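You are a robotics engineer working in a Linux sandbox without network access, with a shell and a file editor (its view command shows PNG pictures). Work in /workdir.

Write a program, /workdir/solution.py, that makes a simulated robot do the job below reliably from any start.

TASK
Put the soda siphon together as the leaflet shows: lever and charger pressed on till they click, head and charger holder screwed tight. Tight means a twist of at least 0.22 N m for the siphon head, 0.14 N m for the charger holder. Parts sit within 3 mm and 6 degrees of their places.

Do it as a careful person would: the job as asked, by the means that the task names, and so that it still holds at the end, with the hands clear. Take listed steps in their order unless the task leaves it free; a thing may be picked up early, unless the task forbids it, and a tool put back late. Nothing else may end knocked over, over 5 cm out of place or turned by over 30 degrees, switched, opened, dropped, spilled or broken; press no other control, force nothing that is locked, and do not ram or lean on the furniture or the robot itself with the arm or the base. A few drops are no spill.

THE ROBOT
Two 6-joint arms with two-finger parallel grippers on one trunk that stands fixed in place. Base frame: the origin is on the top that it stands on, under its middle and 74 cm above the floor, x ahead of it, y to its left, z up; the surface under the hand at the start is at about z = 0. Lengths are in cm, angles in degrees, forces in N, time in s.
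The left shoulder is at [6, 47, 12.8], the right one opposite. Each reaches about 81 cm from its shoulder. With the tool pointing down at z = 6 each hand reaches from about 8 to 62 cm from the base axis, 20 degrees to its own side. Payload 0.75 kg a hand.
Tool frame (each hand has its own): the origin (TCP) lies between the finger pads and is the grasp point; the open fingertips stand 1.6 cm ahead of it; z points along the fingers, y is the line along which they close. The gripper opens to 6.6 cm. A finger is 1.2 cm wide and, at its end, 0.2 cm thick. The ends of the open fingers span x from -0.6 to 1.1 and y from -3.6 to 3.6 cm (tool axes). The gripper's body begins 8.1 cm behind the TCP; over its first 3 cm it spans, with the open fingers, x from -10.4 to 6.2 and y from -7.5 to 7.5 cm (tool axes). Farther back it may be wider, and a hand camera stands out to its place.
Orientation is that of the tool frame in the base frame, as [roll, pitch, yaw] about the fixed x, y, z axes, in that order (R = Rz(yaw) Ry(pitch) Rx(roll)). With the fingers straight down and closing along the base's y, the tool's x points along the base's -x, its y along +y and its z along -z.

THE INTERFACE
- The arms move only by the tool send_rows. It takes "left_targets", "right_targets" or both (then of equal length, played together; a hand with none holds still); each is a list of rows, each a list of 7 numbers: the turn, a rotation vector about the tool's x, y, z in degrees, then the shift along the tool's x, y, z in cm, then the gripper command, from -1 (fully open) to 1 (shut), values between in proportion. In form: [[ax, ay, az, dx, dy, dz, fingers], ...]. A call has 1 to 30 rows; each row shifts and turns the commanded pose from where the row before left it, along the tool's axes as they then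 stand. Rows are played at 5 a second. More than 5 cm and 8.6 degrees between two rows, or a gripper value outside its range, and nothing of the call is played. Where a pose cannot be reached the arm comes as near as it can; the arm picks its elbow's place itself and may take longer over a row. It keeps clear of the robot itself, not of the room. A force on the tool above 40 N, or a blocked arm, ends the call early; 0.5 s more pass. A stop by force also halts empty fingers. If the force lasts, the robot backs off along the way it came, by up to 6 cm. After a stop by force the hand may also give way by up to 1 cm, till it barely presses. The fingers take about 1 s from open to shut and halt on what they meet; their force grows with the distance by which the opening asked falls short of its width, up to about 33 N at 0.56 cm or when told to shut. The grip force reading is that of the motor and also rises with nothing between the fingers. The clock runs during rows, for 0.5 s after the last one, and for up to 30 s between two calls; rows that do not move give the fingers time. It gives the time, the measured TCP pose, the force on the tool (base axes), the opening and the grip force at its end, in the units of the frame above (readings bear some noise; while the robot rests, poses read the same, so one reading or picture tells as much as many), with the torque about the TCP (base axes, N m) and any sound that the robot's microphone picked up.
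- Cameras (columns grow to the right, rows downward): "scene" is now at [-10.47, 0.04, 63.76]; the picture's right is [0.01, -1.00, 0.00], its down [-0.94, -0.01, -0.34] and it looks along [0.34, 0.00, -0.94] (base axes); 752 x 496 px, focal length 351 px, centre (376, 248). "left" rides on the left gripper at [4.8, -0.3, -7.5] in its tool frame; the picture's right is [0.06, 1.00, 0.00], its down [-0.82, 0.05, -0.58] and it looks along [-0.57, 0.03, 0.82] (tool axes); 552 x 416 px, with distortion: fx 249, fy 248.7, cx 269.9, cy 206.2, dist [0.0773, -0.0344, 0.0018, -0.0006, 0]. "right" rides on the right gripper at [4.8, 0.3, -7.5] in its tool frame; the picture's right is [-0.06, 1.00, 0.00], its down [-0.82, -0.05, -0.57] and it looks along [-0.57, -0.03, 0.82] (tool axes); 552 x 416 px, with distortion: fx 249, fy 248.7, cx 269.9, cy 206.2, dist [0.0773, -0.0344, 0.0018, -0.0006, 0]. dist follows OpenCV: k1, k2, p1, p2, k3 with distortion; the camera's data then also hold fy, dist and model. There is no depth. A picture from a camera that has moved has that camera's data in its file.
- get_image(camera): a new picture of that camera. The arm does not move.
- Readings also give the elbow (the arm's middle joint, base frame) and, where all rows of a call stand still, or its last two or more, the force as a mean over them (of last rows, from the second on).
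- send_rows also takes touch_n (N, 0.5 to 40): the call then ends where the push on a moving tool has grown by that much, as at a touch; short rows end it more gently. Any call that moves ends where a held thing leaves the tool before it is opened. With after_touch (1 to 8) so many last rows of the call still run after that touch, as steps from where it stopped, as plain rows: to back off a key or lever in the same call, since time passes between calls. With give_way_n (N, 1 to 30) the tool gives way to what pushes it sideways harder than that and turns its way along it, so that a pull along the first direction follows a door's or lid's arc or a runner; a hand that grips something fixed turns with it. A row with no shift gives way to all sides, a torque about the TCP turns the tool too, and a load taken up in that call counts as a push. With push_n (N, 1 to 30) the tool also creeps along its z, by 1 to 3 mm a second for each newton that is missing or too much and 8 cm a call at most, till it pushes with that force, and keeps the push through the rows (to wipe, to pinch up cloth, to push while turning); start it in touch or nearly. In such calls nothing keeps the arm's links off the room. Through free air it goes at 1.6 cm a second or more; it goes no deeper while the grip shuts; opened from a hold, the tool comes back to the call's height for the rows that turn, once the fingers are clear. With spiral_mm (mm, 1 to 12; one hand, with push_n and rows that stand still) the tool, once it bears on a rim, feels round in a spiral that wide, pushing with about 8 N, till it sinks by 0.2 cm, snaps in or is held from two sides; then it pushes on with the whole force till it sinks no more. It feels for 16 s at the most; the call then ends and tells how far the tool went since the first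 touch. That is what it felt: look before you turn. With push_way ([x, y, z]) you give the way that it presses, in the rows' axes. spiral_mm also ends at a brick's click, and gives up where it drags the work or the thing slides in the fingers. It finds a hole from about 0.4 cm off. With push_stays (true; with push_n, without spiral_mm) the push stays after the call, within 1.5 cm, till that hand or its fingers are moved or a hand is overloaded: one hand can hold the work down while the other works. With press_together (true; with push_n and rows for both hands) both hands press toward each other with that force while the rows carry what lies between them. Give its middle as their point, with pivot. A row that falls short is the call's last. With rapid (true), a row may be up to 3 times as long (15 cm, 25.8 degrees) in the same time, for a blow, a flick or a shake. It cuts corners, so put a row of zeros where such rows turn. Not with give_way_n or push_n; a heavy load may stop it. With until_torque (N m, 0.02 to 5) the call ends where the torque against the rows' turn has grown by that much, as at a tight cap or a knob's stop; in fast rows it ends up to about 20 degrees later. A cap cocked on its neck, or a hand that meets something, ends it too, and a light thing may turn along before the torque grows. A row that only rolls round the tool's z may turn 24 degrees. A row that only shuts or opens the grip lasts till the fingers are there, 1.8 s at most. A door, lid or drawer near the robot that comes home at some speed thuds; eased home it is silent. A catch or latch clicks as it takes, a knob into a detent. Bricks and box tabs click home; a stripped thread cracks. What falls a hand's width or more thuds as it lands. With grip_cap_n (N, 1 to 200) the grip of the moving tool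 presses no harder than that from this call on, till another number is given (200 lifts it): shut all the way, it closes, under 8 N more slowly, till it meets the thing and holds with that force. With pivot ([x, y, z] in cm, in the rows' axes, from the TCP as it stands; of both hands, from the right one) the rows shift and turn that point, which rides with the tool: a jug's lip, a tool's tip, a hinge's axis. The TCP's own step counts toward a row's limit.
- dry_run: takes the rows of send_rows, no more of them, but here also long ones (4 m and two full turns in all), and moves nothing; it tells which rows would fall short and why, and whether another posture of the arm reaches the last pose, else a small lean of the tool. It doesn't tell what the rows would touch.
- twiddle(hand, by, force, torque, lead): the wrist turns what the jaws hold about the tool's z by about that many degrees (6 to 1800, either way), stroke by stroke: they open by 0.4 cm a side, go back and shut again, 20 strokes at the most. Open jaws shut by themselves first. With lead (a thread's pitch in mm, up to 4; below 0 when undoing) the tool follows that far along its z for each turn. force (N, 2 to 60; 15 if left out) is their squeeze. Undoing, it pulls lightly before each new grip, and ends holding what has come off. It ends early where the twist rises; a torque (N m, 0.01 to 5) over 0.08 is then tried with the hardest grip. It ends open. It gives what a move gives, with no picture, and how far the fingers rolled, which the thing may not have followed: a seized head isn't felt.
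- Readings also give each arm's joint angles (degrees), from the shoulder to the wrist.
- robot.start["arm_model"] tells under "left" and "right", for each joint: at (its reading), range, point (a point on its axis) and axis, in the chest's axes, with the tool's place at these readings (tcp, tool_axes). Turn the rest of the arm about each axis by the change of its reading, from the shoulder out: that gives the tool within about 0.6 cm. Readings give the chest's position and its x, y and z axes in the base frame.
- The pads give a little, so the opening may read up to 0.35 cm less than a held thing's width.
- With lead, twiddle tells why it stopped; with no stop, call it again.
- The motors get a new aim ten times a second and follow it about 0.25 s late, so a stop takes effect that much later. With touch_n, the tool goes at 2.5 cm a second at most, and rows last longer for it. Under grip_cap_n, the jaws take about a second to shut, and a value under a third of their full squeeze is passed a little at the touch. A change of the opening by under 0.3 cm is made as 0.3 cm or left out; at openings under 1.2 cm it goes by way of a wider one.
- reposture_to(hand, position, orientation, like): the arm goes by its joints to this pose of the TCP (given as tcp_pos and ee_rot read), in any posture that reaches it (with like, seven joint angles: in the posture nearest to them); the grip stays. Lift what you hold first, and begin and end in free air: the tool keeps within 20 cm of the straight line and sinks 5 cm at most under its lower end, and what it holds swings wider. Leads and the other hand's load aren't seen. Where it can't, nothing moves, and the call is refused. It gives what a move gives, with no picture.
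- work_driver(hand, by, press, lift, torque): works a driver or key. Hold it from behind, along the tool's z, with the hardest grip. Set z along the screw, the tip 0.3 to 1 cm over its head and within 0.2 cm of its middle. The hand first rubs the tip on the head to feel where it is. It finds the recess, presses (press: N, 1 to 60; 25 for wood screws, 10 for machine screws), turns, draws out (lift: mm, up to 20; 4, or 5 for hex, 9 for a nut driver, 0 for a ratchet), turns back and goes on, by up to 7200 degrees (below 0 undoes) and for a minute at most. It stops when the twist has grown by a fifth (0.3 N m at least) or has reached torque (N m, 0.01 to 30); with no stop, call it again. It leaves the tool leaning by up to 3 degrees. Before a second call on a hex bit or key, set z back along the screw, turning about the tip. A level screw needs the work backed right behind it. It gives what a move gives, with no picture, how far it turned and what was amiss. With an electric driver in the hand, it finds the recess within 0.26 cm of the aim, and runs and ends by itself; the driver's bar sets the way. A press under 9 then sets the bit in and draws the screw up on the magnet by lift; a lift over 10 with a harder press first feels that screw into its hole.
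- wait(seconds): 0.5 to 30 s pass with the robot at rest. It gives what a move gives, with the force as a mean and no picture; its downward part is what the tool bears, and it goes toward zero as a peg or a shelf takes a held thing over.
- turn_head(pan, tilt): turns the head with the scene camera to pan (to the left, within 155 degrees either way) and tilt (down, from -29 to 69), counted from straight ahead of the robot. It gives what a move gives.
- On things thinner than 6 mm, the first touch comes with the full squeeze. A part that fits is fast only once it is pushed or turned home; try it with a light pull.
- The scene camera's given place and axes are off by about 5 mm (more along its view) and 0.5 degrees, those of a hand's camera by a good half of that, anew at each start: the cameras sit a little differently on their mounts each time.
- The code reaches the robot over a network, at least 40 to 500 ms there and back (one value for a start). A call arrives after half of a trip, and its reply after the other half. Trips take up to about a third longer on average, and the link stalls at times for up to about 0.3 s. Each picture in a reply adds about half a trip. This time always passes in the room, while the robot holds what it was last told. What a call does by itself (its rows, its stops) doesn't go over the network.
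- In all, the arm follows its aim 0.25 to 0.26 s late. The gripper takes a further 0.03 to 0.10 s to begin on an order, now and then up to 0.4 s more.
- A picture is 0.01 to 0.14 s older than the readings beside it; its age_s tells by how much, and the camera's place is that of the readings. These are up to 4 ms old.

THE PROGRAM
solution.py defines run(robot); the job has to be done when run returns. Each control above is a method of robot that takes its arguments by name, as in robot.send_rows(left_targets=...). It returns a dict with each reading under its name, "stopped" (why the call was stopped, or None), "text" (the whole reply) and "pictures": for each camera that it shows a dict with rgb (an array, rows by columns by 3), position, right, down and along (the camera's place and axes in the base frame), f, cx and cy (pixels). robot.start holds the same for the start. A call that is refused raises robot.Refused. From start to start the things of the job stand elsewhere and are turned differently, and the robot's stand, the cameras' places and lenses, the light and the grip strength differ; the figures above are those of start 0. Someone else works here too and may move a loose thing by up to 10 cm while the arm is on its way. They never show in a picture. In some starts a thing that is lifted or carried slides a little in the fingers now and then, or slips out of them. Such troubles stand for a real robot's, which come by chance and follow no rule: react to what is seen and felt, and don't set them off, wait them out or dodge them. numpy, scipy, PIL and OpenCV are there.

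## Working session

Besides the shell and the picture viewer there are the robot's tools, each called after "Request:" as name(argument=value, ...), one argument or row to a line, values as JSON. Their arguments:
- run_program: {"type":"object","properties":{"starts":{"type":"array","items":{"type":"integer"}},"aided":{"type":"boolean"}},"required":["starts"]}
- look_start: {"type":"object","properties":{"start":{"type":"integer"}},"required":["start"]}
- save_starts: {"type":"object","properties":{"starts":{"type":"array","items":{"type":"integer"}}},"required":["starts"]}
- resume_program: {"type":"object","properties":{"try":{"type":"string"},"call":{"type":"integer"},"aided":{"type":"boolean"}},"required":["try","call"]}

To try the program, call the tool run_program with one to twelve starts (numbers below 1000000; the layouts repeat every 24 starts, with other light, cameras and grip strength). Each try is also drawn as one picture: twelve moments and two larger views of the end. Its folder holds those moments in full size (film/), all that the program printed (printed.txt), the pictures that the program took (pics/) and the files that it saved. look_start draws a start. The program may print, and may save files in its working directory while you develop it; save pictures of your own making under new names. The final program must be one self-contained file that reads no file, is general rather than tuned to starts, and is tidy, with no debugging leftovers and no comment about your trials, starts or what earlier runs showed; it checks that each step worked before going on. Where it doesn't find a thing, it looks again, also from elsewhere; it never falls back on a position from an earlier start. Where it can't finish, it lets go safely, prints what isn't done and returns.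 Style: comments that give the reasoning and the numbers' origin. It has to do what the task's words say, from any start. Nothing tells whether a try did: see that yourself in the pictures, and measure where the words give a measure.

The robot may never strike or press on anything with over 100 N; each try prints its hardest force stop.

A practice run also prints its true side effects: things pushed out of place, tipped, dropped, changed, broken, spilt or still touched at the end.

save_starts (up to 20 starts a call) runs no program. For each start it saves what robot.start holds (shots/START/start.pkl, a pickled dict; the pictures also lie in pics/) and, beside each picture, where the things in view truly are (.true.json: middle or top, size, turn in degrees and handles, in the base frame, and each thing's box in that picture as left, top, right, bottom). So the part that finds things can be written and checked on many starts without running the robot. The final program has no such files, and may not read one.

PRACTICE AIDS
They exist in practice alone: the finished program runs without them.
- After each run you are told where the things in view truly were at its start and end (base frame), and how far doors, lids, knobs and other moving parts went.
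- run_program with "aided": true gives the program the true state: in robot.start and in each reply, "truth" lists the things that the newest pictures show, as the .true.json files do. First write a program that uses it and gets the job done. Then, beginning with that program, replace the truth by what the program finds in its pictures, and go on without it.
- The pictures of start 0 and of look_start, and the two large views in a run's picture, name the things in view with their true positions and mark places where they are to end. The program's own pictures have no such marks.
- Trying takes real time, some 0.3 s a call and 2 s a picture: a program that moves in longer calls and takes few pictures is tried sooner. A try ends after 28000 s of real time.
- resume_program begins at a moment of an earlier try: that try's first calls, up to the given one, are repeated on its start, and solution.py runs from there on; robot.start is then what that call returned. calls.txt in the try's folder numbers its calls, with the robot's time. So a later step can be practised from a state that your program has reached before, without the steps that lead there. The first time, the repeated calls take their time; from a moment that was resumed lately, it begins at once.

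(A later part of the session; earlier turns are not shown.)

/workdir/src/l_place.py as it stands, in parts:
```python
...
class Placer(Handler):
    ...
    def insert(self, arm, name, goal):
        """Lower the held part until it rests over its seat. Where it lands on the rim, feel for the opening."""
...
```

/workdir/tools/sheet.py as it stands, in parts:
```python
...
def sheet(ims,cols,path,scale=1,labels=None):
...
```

Request:
run_program(
  starts=[244,245,246,247,248,249,250,251,252,253,254,255],
)

```text
start 244: the program ran to its end; ended at 1420 s after 688 calls; force stops 0; side effects: none; picture: runs/073_start244/film.png
truly, at the start (base frame, cm): soda siphon bottle middle [17.8, -23.0, 7.7], turned 63.0 degrees; neck tube middle [10.5, 8.1, 2.4], turned -38.0 degrees; dip tube middle [26.3, 18.1, 8.2], turned -93.0 degrees; gasket middle [24.4, 38.0, 0.4], turned -59.0 degrees; siphon head middle [20.2, -1.8, 2.8], turned 168.0 degrees; siphon lever middle [7.2, -4.7, 0.9], turned -178.0 degrees; soda charger middle [11.0, 26.7, 0.9], turned -77.0 degrees; charger holder middle [1.1, -28.3, 1.4], turned 49.0 degrees; leaflet middle [42.2, 0.8, 13.3], turned -88.0 degrees; drying block middle [26.3, 18.1, 1.5], turned -93.0 degrees; leaflet middle [65.1, -4.0, 13.3], turned 90.0 degrees
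truly, at the end (base frame, cm): soda siphon bottle middle [17.7, 8.0, 7.7], turned 66.0 degrees; siphon head middle [19.8, 9.0, 17.0], turned 83.0 degrees; siphon lever middle [15.5, 8.3, 19.7], turned 83.0 degrees; charger holder middle [18.2, 11.4, 21.6], turned -51.0 degrees; drying block middle [26.3, 18.1, 1.5], turned -93.0 degrees
Setback: the lever is not where it was
The siphon is put together.

start 245: the program ran to its end; ended at 1369 s after 687 calls; force stops 0; side effects: none; picture: runs/073_start245/film.png
truly, at the start (base frame, cm): soda siphon bottle middle [16.9, 3.2, 7.7], turned -120.0 degrees; neck tube middle [3.2, 24.8, 2.4], turned 27.0 degrees; dip tube middle [14.2, 25.0, 8.2], turned -98.0 degrees; gasket middle [3.6, 19.0, 0.4], turned -81.0 degrees; siphon head middle [12.6, -17.3, 2.8], turned -172.0 degrees; siphon lever middle [4.9, -31.0, 0.9], turned 4.0 degrees; soda charger middle [8.3, -7.4, 0.9], turned 52.0 degrees; charger holder middle [-2.5, -22.6, 1.4], turned 94.0 degrees; leaflet middle [38.1, -4.0, 13.3], turned -87.0 degrees; drying block middle [14.2, 25.0, 1.5], turned -98.0 degrees; leaflet middle [60.1, 1.0, 13.3], turned 90.0 degrees
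truly, at the end (base frame, cm): soda siphon bottle middle [15.5, -7.4, 7.7], turned -133.0 degrees; siphon head middle [17.6, -6.4, 17.0], turned 83.0 degrees; siphon lever middle [13.3, -7.1, 19.7], turned 83.0 degrees; charger holder middle [15.9, -4.0, 21.5], turned -38.0 degrees; drying block middle [14.2, 25.0, 1.5], turned -98.0 degrees
The siphon is put together.

start 246: the program ran to its end; ended at 1690 s after 810 calls; force stops 0; side effects: none; picture: runs/073_start246/film.png
truly, at the start (base frame, cm): soda siphon bottle middle [14.2, 2.7, 7.7], turned -68.0 degrees; neck tube middle [7.7, 34.8, 2.4], turned -106.0 degrees; dip tube middle [10.8, 18.7, 8.2], turned -85.0 degrees; gasket middle [20.0, 9.9, 0.4], turned 6.0 degrees; siphon head middle [-0.6, -11.8, 2.8], turned -74.0 degrees; siphon lever middle [16.7, -35.2, 0.9], turned -177.0 degrees; soda charger middle [7.4, -6.7, 0.9], turned -98.0 degrees; charger holder middle [14.9, -20.3, 1.4], turned 65.0 degrees; leaflet middle [40.8, 4.7, 13.3], turned -92.0 degrees; drying block middle [10.8, 18.7, 1.5], turned -85.0 degrees
truly, at the end (base frame, cm): soda siphon bottle middle [20.0, -9.2, 7.7], turned -87.0 degrees; siphon head middle [19.3, -7.1, 17.0], turned 163.0 degrees; siphon lever middle [19.3, -11.4, 19.7], turned 164.0 degrees; charger holder middle [16.7, -8.3, 21.5], turned -39.0 degrees; drying block middle [10.8, 18.7, 1.5], turned -85.0 degrees
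Setback: the neck tube is not where it was
Setback: the left arm has fallen short
Setback: the head does not go in
The siphon is put together.

start 247: the program ran to its end; ended at 1546 s after 630 calls; force stops 0; side effects: none; picture: runs/073_start247/film.png
truly, at the start (base frame, cm): soda siphon bottle middle [6.5, -9.8, 7.7], turned -105.0 degrees; neck tube middle [-2.3, 22.1, 2.4], turned 69.0 degrees; dip tube middle [16.8, 21.1, 8.2], turned -89.0 degrees; gasket middle [-0.9, 13.0, 0.4], turned -94.0 degrees; siphon head middle [21.2, -6.5, 2.8], turned 132.0 degrees; siphon lever middle [23.4, 4.9, 0.9], turned 56.0 degrees; soda charger middle [15.9, 35.5, 0.9], turned -65.0 degrees; charger holder middle [6.9, -27.8, 1.4], turned 161.0 degrees; drying block middle [16.8, 21.1, 1.5], turned -89.0 degrees
truly, at the end (base frame, cm): soda siphon bottle middle [7.0, 12.6, 7.7], turned -105.0 degrees; siphon head middle [8.7, 11.1, 17.0], turned 15.0 degrees; siphon lever middle [6.4, 14.7, 19.7], turned 15.0 degrees; charger holder middle [10.3, 13.5, 21.5], turned -46.0 degrees; drying block middle [16.8, 21.1, 1.5], turned -89.0 degrees
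The siphon is put together.

start 248: the program ran to its end; ended at 1381 s after 634 calls; force stops 0; side effects: none; picture: runs/073_start248/film.png
truly, at the start (base frame, cm): soda siphon bottle middle [12.3, -9.7, 7.7], turned -101.0 degrees; neck tube middle [0.4, 25.1, 2.4], turned 13.0 degrees; dip tube middle [18.0, 21.0, 8.2], turned -90.0 degrees; gasket middle [18.8, 6.1, 0.4], turned -75.0 degrees; siphon head middle [30.0, -28.2, 2.8], turned -15.0 degrees; siphon lever middle [22.7, -3.0, 0.9], turned 136.0 degrees; soda charger middle [11.1, 27.9, 0.9], turned -62.0 degrees; charger holder middle [7.0, -27.4, 1.4], turned -112.0 degrees; leaflet middle [42.8, 4.8, 13.3], turned -94.0 degrees; drying block middle [18.0, 21.0, 1.5], turned -90.0 degrees; leaflet middle [65.1, -4.0, 13.3], turned 90.0 degrees
truly, at the end (base frame, cm): soda siphon bottle middle [10.3, 6.6, 7.7], turned -100.0 degrees; siphon head middle [11.8, 4.8, 17.0], turned 5.0 degrees; siphon lever middle [10.2, 8.8, 19.7], turned 5.0 degrees; charger holder middle [13.7, 6.9, 21.5], turned -130.0 degrees; drying block middle [18.0, 21.0, 1.5], turned -90.0 degrees
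Setback: the head is not where it was
The siphon is put together.

start 249: the program ran to its end; ended at 522 s after 162 calls; force stops 0; side effects: none; picture: runs/073_start249/film.png
truly, at the start (base frame, cm): soda siphon bottle middle [19.2, 24.2, 7.7], turned 2.0 degrees; neck tube middle [-13.3, -20.4, 2.4], turned 72.0 degrees; dip tube middle [-0.2, -21.1, 8.2], turned 88.0 degrees; gasket middle [8.4, -22.1, 0.4], turned -16.0 degrees; siphon head middle [8.3, 23.3, 2.8], turned 58.0 degrees; siphon lever middle [-2.6, 31.2, 0.9], turned -48.0 degrees; soda charger middle [1.7, 11.4, 0.9], turned 127.0 degrees; charger holder middle [11.4, -0.5, 1.4], turned 75.0 degrees
truly, at the end (base frame, cm): soda siphon bottle middle [7.0, -8.3, 7.7], turned -29.0 degrees; neck tube middle [13.7, -38.6, 1.1], turned 44.0 degrees; dip tube middle [-0.2, -21.1, 8.2], turned 88.0 degrees; gasket middle [8.4, -22.1, 0.4], turned -16.0 degrees; siphon head middle [8.3, 23.3, 2.8], turned 58.0 degrees; siphon lever middle [-2.6, 31.2, 0.9], turned -48.0 degrees; soda charger middle [1.7, 11.4, 0.9], turned 127.0 degrees; charger holder middle [11.4, -0.5, 1.4], turned 75.0 degrees; drying block middle [-0.2, -21.1, 1.5], turned 88.0 degrees
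Setback: the neck tube is not where it was
Setback: the right arm was stopped: stopped in row 21 (right hand): the held thing left the tool; the commanded pose is now the measured one
Setback: no grasp brings the neck tube to the bottle
Setback: no grasp brings the neck tube to the bottle
Setback: no grasp brings the neck tube to the bottle
Setback: no grasp brings the neck tube to the bottle
Setback: no grasp brings the neck tube to the bottle
Not done: place the neck tube, place the dip tube, place the gasket, place the head, screw the head, place the lever, press the lever, place the charger, press the charger, place the holder, screw the holder

start 250: the program ran to its end; ended at 1702 s after 697 calls; force stops 0; side effects: none; picture: runs/073_start250/film.png
truly, at the start (base frame, cm): soda siphon bottle middle [18.1, -19.1, 7.7], turned -172.0 degrees; neck tube middle [10.3, 18.0, 2.4], turned 128.0 degrees; dip tube middle [23.7, 20.0, 8.2], turned -79.0 degrees; gasket middle [29.5, 36.7, 0.4], turned 53.0 degrees; siphon head middle [22.8, 3.2, 2.8], turned -90.0 degrees; siphon lever middle [7.6, 7.6, 0.9], turned 151.0 degrees; soda charger middle [9.3, 25.2, 0.9], turned 73.0 degrees; charger holder middle [12.5, -6.5, 1.4], turned 169.0 degrees; leaflet middle [42.5, 8.2, 13.3], turned -87.0 degrees; drying block middle [23.7, 20.0, 1.5], turned -79.0 degrees; leaflet middle [65.1, 6.0, 13.3], turned 90.0 degrees
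truly, at the end (base frame, cm): soda siphon bottle middle [15.9, 10.0, 7.7], turned -160.0 degrees; siphon head middle [14.7, 12.0, 17.0], turned 177.0 degrees; siphon lever middle [15.7, 7.7, 19.7], turned 177.0 degrees; charger holder middle [12.5, 10.2, 21.5], turned -48.0 degrees; drying block middle [23.7, 20.0, 1.5], turned -79.0 degrees; leaflet middle [42.5, 8.2, 13.3], turned -87.0 degrees
Setback: the head is not where it was
The siphon is put together.

start 251: the program ran to its end; ended at 1753 s after 844 calls; force stops 0; side effects: none; picture: runs/073_start251/film.png
truly, at the start (base frame, cm): soda siphon bottle middle [21.8, 2.5, 7.7], turned 109.0 degrees; neck tube middle [28.8, 29.8, 2.4], turned 21.0 degrees; dip tube middle [15.9, 17.7, 8.2], turned -89.0 degrees; gasket middle [26.7, 13.5, 0.4], turned -166.0 degrees; siphon head middle [21.5, -20.5, 2.8], turned -31.0 degrees; siphon lever middle [26.8, -9.2, 0.9], turned 83.0 degrees; soda charger middle [6.7, 23.2, 0.9], turned -178.0 degrees; charger holder middle [16.6, -9.1, 1.4], turned 178.0 degrees; leaflet middle [42.8, -2.2, 13.3], turned -87.0 degrees; drying block middle [15.9, 17.7, 1.5], turned -89.0 degrees; leaflet middle [65.1, -4.0, 13.3], turned 90.0 degrees
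truly, at the end (base frame, cm): soda siphon bottle middle [3.9, 13.2, 7.7], turned 76.0 degrees; siphon head middle [2.0, 11.9, 17.0], turned -91.0 degrees; siphon lever middle [6.1, 13.1, 19.7], turned -91.0 degrees; charger holder middle [3.8, 9.8, 21.5], turned -32.0 degrees; drying block middle [15.9, 17.7, 1.5], turned -89.0 degrees
Setback: the head does not go in
Setback: the head does not go in
The siphon is put together.

start 252: the program ran to its end; ended at 1345 s after 673 calls; force stops 0; side effects: none; picture: runs/073_start252/film.png
truly, at the start (base frame, cm): soda siphon bottle middle [16.3, -3.6, 7.7], turned 9.0 degrees; neck tube middle [15.4, 16.9, 2.4], turned 13.0 degrees; dip tube middle [6.0, 16.4, 8.2], turned -102.0 degrees; gasket middle [21.9, 17.8, 0.4], turned 106.0 degrees; siphon head middle [6.9, -11.8, 2.8], turned 175.0 degrees; siphon lever middle [24.9, -13.4, 0.9], turned 86.0 degrees; soda charger middle [16.6, 9.5, 0.9], turned -2.0 degrees; charger holder middle [15.3, -22.9, 1.4], turned -52.0 degrees; leaflet middle [42.2, -2.5, 13.3], turned -90.0 degrees; drying block middle [6.0, 16.4, 1.5], turned -102.0 degrees; leaflet middle [65.1, -4.0, 13.3], turned 90.0 degrees
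truly, at the end (base frame, cm): soda siphon bottle middle [26.5, 9.6, 7.7], turned 26.0 degrees; siphon head middle [27.9, 7.8, 17.0], turned 6.0 degrees; siphon lever middle [26.3, 11.8, 19.7], turned 6.0 degrees; charger holder middle [29.9, 9.9, 21.5], turned -83.0 degrees; drying block middle [6.0, 16.4, 1.5], turned -102.0 degrees
The siphon is put together.

start 253: the program ran to its end; ended at 1529 s after 664 calls; force stops 0; side effects: none; picture: runs/073_start253/film.png
truly, at the start (base frame, cm): soda siphon bottle middle [12.0, 3.6, 7.7], turned -117.0 degrees; neck tube middle [3.6, 27.0, 2.4], turned 149.0 degrees; dip tube middle [20.7, 24.2, 8.2], turned -83.0 degrees; gasket middle [19.1, -7.1, 0.4], turned -10.0 degrees; siphon head middle [15.3, -21.8, 2.8], turned 134.0 degrees; siphon lever middle [4.9, -10.9, 0.9], turned -5.0 degrees; soda charger middle [9.0, -10.7, 0.9], turned -86.0 degrees; charger holder middle [3.5, -25.7, 1.4], turned -10.0 degrees; leaflet middle [42.7, -0.3, 13.3], turned -94.0 degrees; drying block middle [20.7, 24.2, 1.5], turned -83.0 degrees; leaflet middle [65.1, -4.0, 13.3], turned 90.0 degrees
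truly, at the end (base frame, cm): soda siphon bottle middle [12.1, 4.1, 7.7], turned -120.0 degrees; siphon head middle [11.1, 2.1, 17.0], turned -59.0 degrees; siphon lever middle [14.1, 5.3, 19.7], turned -59.0 degrees; charger holder middle [13.9, 1.2, 21.5], turned -54.0 degrees; drying block middle [20.7, 24.2, 1.5], turned -83.0 degrees
Setback: the left arm was stopped: stopped in row 5 (left hand): the held thing left the tool; the commanded pose is now the measured one
The siphon is put together.

start 254: the program ran to its end; ended at 1497 s after 728 calls; force stops 0; side effects: none; picture: runs/073_start254/film.png
truly, at the start (base frame, cm): soda siphon bottle middle [6.8, -11.9, 7.7], turned 108.0 degrees; neck tube middle [11.6, 26.6, 2.4], turned 96.0 degrees; dip tube middle [21.5, 11.8, 8.2], turned -94.0 degrees; gasket middle [1.8, 19.2, 0.4], turned 145.0 degrees; siphon head middle [24.9, -9.8, 2.8], turned 17.0 degrees; siphon lever middle [15.2, -29.6, 0.9], turned -113.0 degrees; soda charger middle [4.3, -20.9, 0.9], turned 71.0 degrees; charger holder middle [22.4, -19.8, 1.4], turned -3.0 degrees; leaflet middle [43.9, -11.7, 13.3], turned -90.0 degrees
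truly, at the end (base frame, cm): soda siphon bottle middle [7.5, -9.8, 7.7], turned 99.0 degrees; siphon head middle [5.7, -11.2, 17.0], turned -86.0 degrees; siphon lever middle [9.8, -9.6, 19.7], turned -86.0 degrees; soda charger middle [7.8, -13.2, 21.1], turned -72.0 degrees; charger holder middle [7.8, -13.2, 21.5], turned -40.0 degrees; leaflet middle [43.9, -11.7, 13.3], turned -90.0 degrees; drying block middle [21.5, 11.8, 1.5], turned -94.0 degrees
Setback: the head is not where it was
The siphon is put together.

start 255: the program ran to its end; ended at 1562 s after 708 calls; force stops 0; side effects: none; picture: runs/073_start255/film.png
truly, at the start (base frame, cm): soda siphon bottle middle [1.0, 10.7, 7.7], turned -118.0 degrees; neck tube middle [21.3, -7.0, 2.4], turned -40.0 degrees; dip tube middle [1.2, -20.3, 8.2], turned 88.0 degrees; gasket middle [9.2, 11.2, 0.4], turned -92.0 degrees; siphon head middle [14.2, 29.0, 2.8], turned -172.0 degrees; siphon lever middle [15.3, 11.5, 0.9], turned -150.0 degrees; soda charger middle [7.0, -11.9, 0.9], turned -73.0 degrees; charger holder middle [2.6, 32.4, 1.4], turned 122.0 degrees
truly, at the end (base frame, cm): soda siphon bottle middle [0.6, 17.5, 7.7], turned -131.0 degrees; siphon head middle [1.9, 19.4, 17.0], turned 111.0 degrees; siphon lever middle [-1.5, 16.7, 19.7], turned 111.0 degrees; charger holder middle [-0.6, 20.7, 21.6], turned 126.0 degrees; drying block middle [1.2, -20.3, 1.5], turned 88.0 degrees
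Setback: the bottle is not where it was
The siphon is put together.
```

View /workdir/runs/073_start249/film.png

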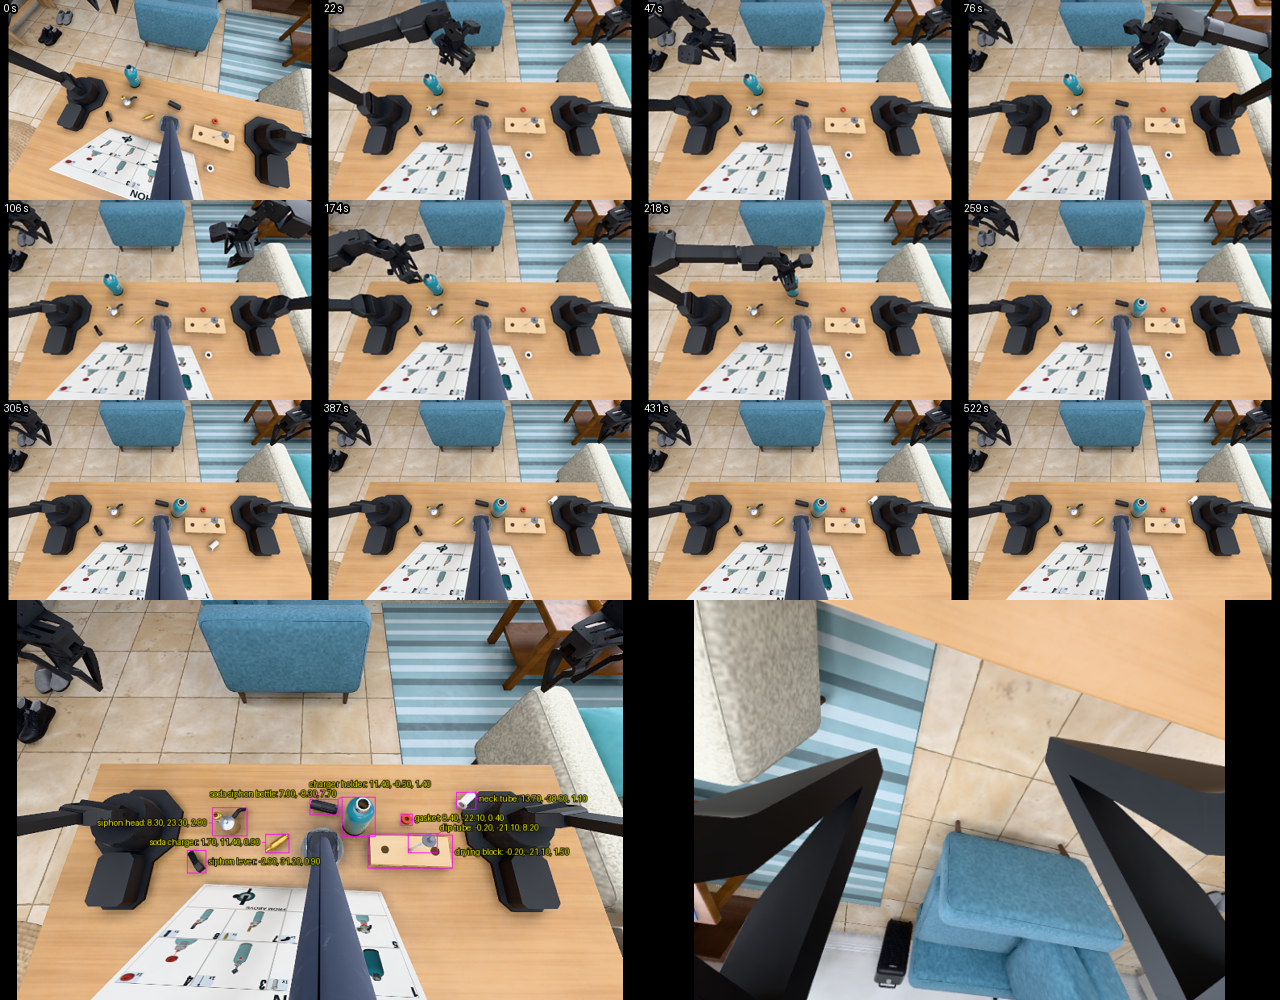

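```bash
cd /workdir; ls runs/073_start249; tail -50 runs/073_start249/calls.txt | cut -c1-200; cat src/n_job.py
```

```text
calls.txt
film
film.png
pics
printed.txt
solution.py
113 259.1 s send_rows
114 261.1 s send_rows
115 268.6 s send_rows
116 269.9 s send_rows
117 270.0 s get_image
118 276.9 s send_rows
119 278.2 s send_rows
120 278.3 s get_image
121 285.1 s send_rows
122 285.2 s get_image
123 291.4 s send_rows
124 291.6 s get_image
125 293.9 s send_rows
126 294.1 s get_image
127 300.9 s send_rows
128 304.7 s send_rows
129 304.9 s get_image
130 341.8 s send_rows
131 348.4 s send_rows
132 349.5 s send_rows
133 349.6 s get_image
134 351.4 s send_rows
135 351.6 s get_image
136 353.2 s send_rows
137 354.5 s send_rows
138 355.8 s send_rows
139 357.0 s send_rows
140 358.3 s send_rows
141 359.6 s send_rows
142 360.8 s send_rows
143 362.5 s send_rows
144 367.0 s send_rows
145 367.1 s get_image
146 379.0 s send_rows
147 380.5 s send_rows
148 387.2 s send_rows
149 387.4 s get_image
150 393.4 s send_rows
151 393.5 s get_image
152 396.7 s send_rows
153 396.8 s get_image
154 403.6 s send_rows
155 404.4 s send_rows
156 404.6 s get_image
157 410.5 s send_rows
158 410.7 s get_image
159 431.3 s get_image
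160 461.6 s get_image
161 491.8 s get_image
162 522.0 s get_image


# ---------------------------------------------------------------- the job

ATTEMPTS = 7   # at one step


class Job(Fastener):
    def steps_left(self):
        self.listen()
        for name in STEPS:
            if name not in self.fitted:
                yield self.place, name
            if name in TOPS and name not in self.fast:
                yield self.screw if TOPS[name].twist else self.press, name

    def recover(self, keep):
        """Get clear after a setback. A part that is still in the fingers may be kept for the next attempt."""
        for arm in self.arms:
            if arm is self.steadying:
                continue
            if arm.load:
                arm.grip(0)
                if not holds(arm, arm.grasp.width):
                    self.missing[arm.load[0]], arm.load = arm.tool @ arm.load[1], None
            if arm.clearance(arm.q[None], self.things)[0] < 1.4:
                if arm.load:
                    self.get_clear(arm, Z, 2)
                else:
                    arm.push(0 * Z, rows=4, hold=0)
                    arm.grip(arm.width + SLACK if arm.opening < arm.width - 0.3 else arm.opening, grip_cap_n=200)
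                    self.get_clear(arm, -arm.tool[:3, 2], 5)
            if arm.load and (not keep or arm.load[0] == "bottle"):
                self.set_down(arm)
            # Where a tall thing has gone is not known, so the way is over the top of it.
            self.park(arm, floor=TALLEST * any(name in self.missing for name in ("bottle", "block", "dip tube")))

    def assemble(self):
        """Always do the first step that is still open; what has failed is thus tried again."""
        trouble, fewest = False, np.inf
        while True:
            left = len(list(self.steps_left()))
            self.attempts, fewest = (self.attempts + 1) * (left >= fewest), min(left, fewest)
            if self.attempts >= ATTEMPTS:
                return
            try:
                if trouble:
                    self.recover(keep=self.attempts % 2 == 1)
                trouble = False
                if not left:
                    self.let_go()
                self.review()
                steps = list(self.steps_left())
                if not steps:
                    return self.let_go()
                save(self, f"{left}_{self.attempts}")
                note("STEP", steps[0][0].__name__, steps[0][1], self.arms[0].reply["time"])
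                steps[0][0](steps[0][1])
            except (Setback, self.robot.Refused) as setback:
                print("Setback:", setback)
                note("SETBACK", setback)
                trouble = True

    def finish(self):
        """Leave the hands empty and clear, and tell what is not done."""
        for action in (lambda: self.recover(keep=False), self.let_go):
            try:
                action()
            except Exception as trouble:
                print("Setback:", trouble)
        left = [f"{action.__name__} the {name}" for action, name in self.steps_left()]
        print("Not done: " + ", ".join(left) if left else "The siphon is put together.")


def run(robot):
    job = Job(robot)
    try:
        job.survey()
        job.assemble()
    except Exception as trouble:   # whatever it is, the hands still have to be freed
        print("Giving up:", repr(trouble))
        note(traceback.format_exc())
    job.finish()
```

```bash
cd /workdir && cat src/k_hand.py
```

```text
# ---------------------------------------------------------------- taking and putting

# A way to take a part: its cost, the arm, the grip, the part's pose in the tool's frame, and the joint angles before it.
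Plan = namedtuple("Plan", "cost arm grip load start")
LIFT = 2.5    # how high over the table a part is brought to a spot
RELAY = 9.0   # the cost of setting a part down on the way and taking it anew; a plain transfer costs about 2 in all


class Handler(Cell):
    def around(self, name, things):
        """All but this thing and what rides on it."""
        return without(things, name, *self.fitted * (name == "bottle"))

    def picks(self, name, things, arms, aside=False):
        """The ways to take the part, cheapest first: to put it on, or just to set it aside. Each new attempt at a step
        shuffles them more."""
        spare, found = SPARE.get(name, []) * aside, []
        for rank, grip in enumerate([GRIPS[name]] + spare):
            tools, awkward = grasps(name, things[name], grip, (0, -15, 15) if spare else (0,), self.attempts)
            loads = inv(tools) @ things[name]
            for arm in arms:
                starts, costs = postures(arm, from_behind(tools, halts(name)[0]), self.around(name, things),
                                         opening=grip.width + SLACK, load=None, near=["table"])
                costs += awkward + bool(rank) if aside else liking(name, loads)
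                costs += 0.5 * self.attempts * arm.random.random(len(costs))
                found += [Plan(costs[k], arm, grip, loads[k], starts[k]) for k in np.nonzero(costs < np.inf)[0]]
        return sorted(found, key=lambda pick: pick.cost)

    def places(self, arm, name, grip, load, target, things):
        """Joint angles and costs for bringing the part, held like this, straight down onto each of the target's goals."""
        goals, rise = target
        return postures(arm, from_above(goals @ inv(load), rise, 0.7), self.around(name, things), 0.2,
                        opening=grip.width + 0.8, load=(name, load), near=ORDER[:ORDER.index(name)])

    def plan(self, name, picks, target, things, known=None):
        """The cheapest of the picks, counting what it costs to put the part on the target with it; known keeps such
        costs for the next call."""
        best, known = Plan(np.inf, None, None, None, None), {} if known is None else known
        for pick in picks:
            if pick.cost + 0.5 < best.cost:
                load = squared(name, pick.grip, pick.load)
                key = pick.arm.hand, pick.grip.point, *load[:3, :3].round(1).ravel()
                if key not in known:
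                    known[key] = self.places(pick.arm, name, pick.grip, load, target, things)[1].min()
                if pick.cost + known[key] < best.cost:
                    best = pick._replace(cost=pick.cost + known[key])
        return best

    def take(self, name, plan):
        grip, arm, views = plan.grip, plan.arm, []
        note("take", name, plan.cost, arm.hand, plan.start, plan.load[:3, 2], grip.point)
        arm.opening = grip.width + SLACK
        arm.travel(plan.start, self.things)
        for back in halts(name)[1:]:
            views.append(self.look(arm))
            for some in (views[-1:], views)[:len(views)]:   # first the new view alone: the part may just have been moved
                self.confirm(name, some)
            arm.slide(self.things[name] @ inv(plan.load) @ pose(-back * Z), free=True)
        if name == "holder":
            other, _, odds = end_for_end(self.things[name], views, self.things)
            note("end for end", odds)
            if odds > 0.5:
                self.things[name] = other
                raise Setback("the holder lies the other way round")
        if not arm.reaches(self.things[name] @ inv(plan.load), 0.35):
            raise Setback(f"the fingers met something on their way round the {name}")
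        load = squared(name, grip, inv(arm.tool) @ self.things[name])
        arm.grip(0, grip_cap_n=grip.force)
        note("grip", name, arm.width, arm.reply[arm.hand + "_grasp_force"])
        if not holds(arm, grip.width):
            self.missing[name] = self.things[name]
            raise Setback(f"the fingers missed the {name}")
        arm.load, arm.grasp, arm.glimpses, self.things = (name, load), grip, [load], self.around(name, self.things)
        if name == "bottle":
            arm.grasp = grip._replace(width=arm.width)
            arm.slide(pose(LIFT * Z) @ arm.tool)
        else:
            self.get_clear(arm, Z, 2)
            self.in_hand(arm)   # over the bare table its edges show best
        return arm

    def in_hand(self, arm):
        """A new view, from which is measured how the part sits in the fingers. All views since it was taken are fitted
        together, as each has another background, but count as one, as all have the same outlook. It may also have slid
        or swung between the pads; that is believed if a wide search in the new view fits clearly better."""
        name, view = arm.load[0], self.look(arm)
        shape, frame = SHAPES[name], view.tool @ pose((PAD_X, 0, TIP - arm.grasp.depth))
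        before, *views = arm.glimpses
        views = [imagined(old, view.tool) for old in views[-3:]] + [copy.copy(view)]
        T, share = fit(shape, view.tool @ before, views, (0.15, 0.07, 0.12, 0.7, 1.3, 0.7), (), frame, 1 / len(views))
        stayed, slid = (fit(shape, T, [view], spread_, frame=frame) for spread_ in ([0.01] * 6, (0.5, 0.05, 0.5, 1, 12, 1)))
        note("in hand", name, share, stayed[1], slid[1], gap(inv(frame) @ view.tool @ arm.load[1], inv(frame) @ T), gap(inv(frame) @ T, inv(frame) @ slid[0]))
        if slid[1] > max(stayed[1] + 0.15, 0.5):
            (T, share), before, views = slid, inv(view.tool) @ slid[0], views[-1:]
        show(view, name, T)
        arm.glimpses = [before] + views
        if share > SURE:
            arm.load = name, inv(view.tool) @ T
        view.held = [(shape, view.tool @ arm.load[1])]
        return view

    def release(self, arm, T, spare):
        """Open the fingers by spare, leaving the part at pose T, and draw back."""
        name, arm.load = arm.load[0], None
        self.update(name, T)
        arm.push(0 * Z, hold=0)
        arm.grip(arm.grasp.width + spare, grip_cap_n=200)
        self.get_clear(arm, -arm.tool[:3, 2], 5)

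    def lane(self, start, end):
        """Points of the bottle's shortest way over the bare table from one spot to another, or None if there is none."""
        spots = np.r_[[start * (1, 1, 0), end * (1, 1, 0)], self.free_spots("bottle", 1)[0]]
        apart = norm(spots[:, None] - spots, axis=2) + 0.01
        before, way = dijkstra(apart * (apart < 2.8), indices=1, return_predecessors=True)[1], [0]
        while way[-1] > 1 or len(way) == 1:
            way.append(before[way[-1]])
        if way[-1] == 1:
            far = np.r_[0, np.cumsum(apart[way[:-1], way[1:]])]
            stations = np.linspace(0, far[-1], int(far[-1] / 0.9) + 4)[1:]
            return np.transpose([np.interp(stations, far, axis) for axis in spots[way].T])

    def low_way(self, arm, goal):
        """Joint angles that take the held bottle along its lane to over this goal; none if the arm cannot follow that."""
        now = arm.tool @ arm.load[1]
        way, step = self.lane(now[:3, 3], goal[:3, 3]), gap(now, pose(LIFT * Z) @ goal)
        if way is not None:
            t = np.linspace(0, 1, len(way) + 1)[1:, None]
            q = arm.joints(pose(way + (now[2, 3] + t * step[2]) * Z, rot(t * step[3:]) @ now[:3, :3]) @ inv(arm.load[1]))
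            smooth = in_range(q).all() and abs(np.diff(np.r_[[arm.q], q], axis=0)).max() < 25
            if smooth and arm.clearance(q, self.things, near=["table"]).min() > 0.6:
                return list(q)
        return []

    def haul(self, arm, goals, start):
        """The bottle is tall and heavy, so it goes low over the table and round the other things wherever it can, under
        3 cm at a time. If the fingers close further, it has slid down to the table and they are on its shoulder. Dragged on
        for 4 cm it would topple, so its goal is then where it is."""
        ways = ((goal, self.low_way(arm, goal)) for goal in goals[:12])
        goal, path = next((way for way in ways if way[1]), (goals[0], []))
        note("lane", len(path))
        for k in range(0, len(path) or 1, 3):
            if arm.width < arm.grasp.width - 0.12:
                note("slid", arm.width)
                now = arm.tool @ arm.load[1]
                return pose(now[:3, 3] * (1, 1, 0), rot(heading(now[:3, 0]) * Z))
            if path:
                arm.follow(path[k:k + 3], free=True)
            else:
                arm.travel(start, self.things)
        return goal

    def carry(self, arm, target):
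        """Bring the held part over the best of the target's goals, and tell which that is."""
        (name, load), goals = arm.load, target[0]
        starts, costs = self.places(arm, name, arm.grasp, load, target, self.things)
        order = np.argsort(costs + 0.03 * norm((starts - arm.q) * PACE, axis=1))[:np.isfinite(costs).sum()]
        if not len(order):
            raise Setback(f"the {name} cannot be put there the way it is held")
        if name == "bottle":
            return self.haul(arm, goals[order], starts[order[0]])
        arm.travel(starts[order[0]], self.things)
        return goals[order[0]]

    def on_spots(self, name, poses):
        """These poses on the table as a target; a round part that lies may also be rolled over."""
        poses = poses.reshape(-1, 4, 4)
        return spins(poses, 180 if name in ROUND and not pivots(name, poses[0]) else 360).reshape(-1, 4, 4), LIFT

    def plumb(self, arm):
        """Stand the bottle upright, and give its pose, after it has slid down to the table between the fingers. Dragged
        along, it swings about the pads until its rim comes clear, by up to 35 degrees; let go past 21 it would topple."""
        part, height = self.mark("bottle"), sum(STEPS[name].seat[2] for name in self.fitted)
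        for _ in range(5):
            view, pads, foot = self.look(arm), arm.tool @ TIPS, pose((arm.tool @ arm.load[1])[:3, 3] * (1, 1, 0))
            starts = pads @ pose(R=spin(Y, np.arange(-40.0, 41, 5))) @ inv(pads) @ pose(height * Z) @ foot
            T, share = max((fit(SHAPES[part], start, [view], (0.5, 0.1, 0.4, 1, 3, 1), frame=pads) for start in starts),
                           key=lambda found: found[1])
            lean = T[:3, 2] * (1, 1, 0)
            note("plumb", share, lean, T[:3, 3] - height * T[:3, 2], foot[:3, 3])
            show(view, part, T)
            if share < SURE or norm(lean) < 0.08:
                break
            arm.slide(pose(-pads[2, 3] * lean) @ arm.tool, pace=0.6)
        return foot

    def put(self, arm, target):
        """Set the held part down. It is lowered until it is felt to rest, as it may have slid down in the fingers."""
        name, goal = arm.load[0], self.carry(arm, target)
        if name != "bottle":
            self.in_hand(arm)
        short = arm.approach(pose(-0.1 * Z) @ goal @ inv(arm.load[1]), -Z, 1.8, force=2)
        if name == "bottle" and short > 1.2:
            goal = self.plumb(arm)
        self.release(arm, goal, 1.6)
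        self.confirm(name, [self.look(arm)])
        self.park(arm)

    def set_down(self, arm):
        """Free the hand. The part goes onto a free spot close by, the dip tube into its block. If it is held too askew
        for that, it is laid down some other way, at worst just as it hangs."""
        name, load = arm.load
        spots, room = self.free_spots(name)
        spots = best_apart(spots, np.minimum(room, 5) - 0.2 * norm(spots - arm.tool[:3, 3], axis=1), 10, 4)
        rests = RESTS[name] + [as_it_lies(name, arm.tool @ load)]
        targets = [self.on_spots(name, spins(pose(spots), 30) @ rest) for rest in rests]
        if name == "dip tube" and "block" in self.things:
            targets[0] = spins(self.things["block"] @ rests[0]), 4.5
        self.put(arm, next((target for target in targets
                            if self.places(arm, name, arm.grasp, load, target, self.things)[1].min() < np.inf), targets[0]))

    def relay(self, name, arms, direct):
        """Set the part down where one of these arms can take it better, if that costs less than direct; tell whether it
        did."""
        spots, room = self.free_spots(name)
        middle = 12 * X + 0.3 * np.mean([shoulder(arm.hand) for arm in arms], 0) * Y
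        spots = best_apart(spots, np.minimum(room, 5) - 0.15 * norm(spots - middle, axis=1), 20, 4.5)
        rests = [RESTS[name][0]] * (name != "dip tube")
        rests += [as_it_lies(name, self.things[name])] * fallen(name, self.things[name])
        poses = [group for rest in rests for turned in spins(pose(spots), 30) @ rest
                 for group in ([turned] if pivots(name, rest) else turned[:, None])]
        seat, known, onward, best = on_seat(name, self.things), {}, [], None
        for T in poses:
            things = {**self.things, name: T[0]}
            onward.append(self.plan(name, self.picks(name, things, arms), seat, things, known).cost + RELAY - 4)
        picks = self.picks(name, self.things, self.free_arms(), aside=True)
        for k in np.argsort(onward)[:60]:
            if picks and onward[k] + picks[0].cost + 0.5 < direct:
                target = self.on_spots(name, poses[k])
                plan = self.plan(name, picks[:150], target, self.things)
                if onward[k] + plan.cost < direct:
                    direct, best = onward[k] + plan.cost, (plan, target)
        if best:
            note("relay", name, direct, best[1][0][0, :3, 3])
            self.put(self.take(name, best[0]), best[1])
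        return bool(best)
```

```bash
cd /workdir && ls runs/073_start249/pics | grep png | tail -22; cat tools/pics.py | head -30; cat tools/sheet.py | head -30
```

```text
069_scene.png
072_left.png
074_left.png
133_left.png
139_right.png
143_scene.png
145_right.png
147_right.png
150_right.png
153_scene.png
158_right.png
160_right.png
171_right.png
176_scene.png
178_right.png
180_right.png
183_right.png
186_scene.png
187_scene.png
188_scene.png
189_scene.png
190_scene.png
"""usage: pics.py run base scale cols call... -> view/p.png"""
import sys, pickle
sys.path.insert(0, '/workdir/tools')
from sheet import sheet
d, base, sc, cols = sys.argv[1], int(sys.argv[2]), float(sys.argv[3]), int(sys.argv[4])
C = pickle.load(open(f'/workdir/runs/{d}/calls.pkl', 'rb'))
ks = []
for a in sys.argv[5:]:
    ks += [k for k in range(int(a.split('-')[0]), int(a.split('-')[-1]) + 1) if C[k - base][0] == 'get_image']
sheet([list(C[k - base][2]['pictures'].values())[0]['rgb'][..., ::-1].copy() for k in ks], cols, '/workdir/view/p.png', sc, ks)
print(ks)
import cv2,numpy as np
def sheet(ims,cols,path,scale=1,labels=None):
    h=max(i.shape[0] for i in ims);w=max(i.shape[1] for i in ims)
    S=[cv2.copyMakeBorder(np.ascontiguousarray(i),0,h-i.shape[0],0,w-i.shape[1],0) for i in ims]
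    for i,l in zip(S,labels or []):
        cv2.putText(i,str(l),(3,13),0,.45,(0,0,0),3);cv2.putText(i,str(l),(3,13),0,.45,(0,255,255),1)
    S+=[S[0]*0]*(-len(S)%cols)
    im=np.vstack([np.hstack(S[i:i+cols]) for i in range(0,len(S),cols)])
    cv2.imwrite(path if path[0]=='/' else '/workdir/'+path,cv2.resize(im,None,fx=scale,fy=scale,interpolation=cv2.INTER_AREA))
```

```bash
cd /workdir && python3 - <<'E'
import sys,cv2
sys.path.insert(0,'tools')
from sheet import sheet
n="143_scene 145_right 147_right 150_right 153_scene 158_right 160_right 171_right 176_scene".split()
sheet([cv2.imread(f'runs/073_start249/pics/{k}.png') for k in n],3,'/workdir/view/p.png',0.75,n)
E
```

```text
(no output)
```

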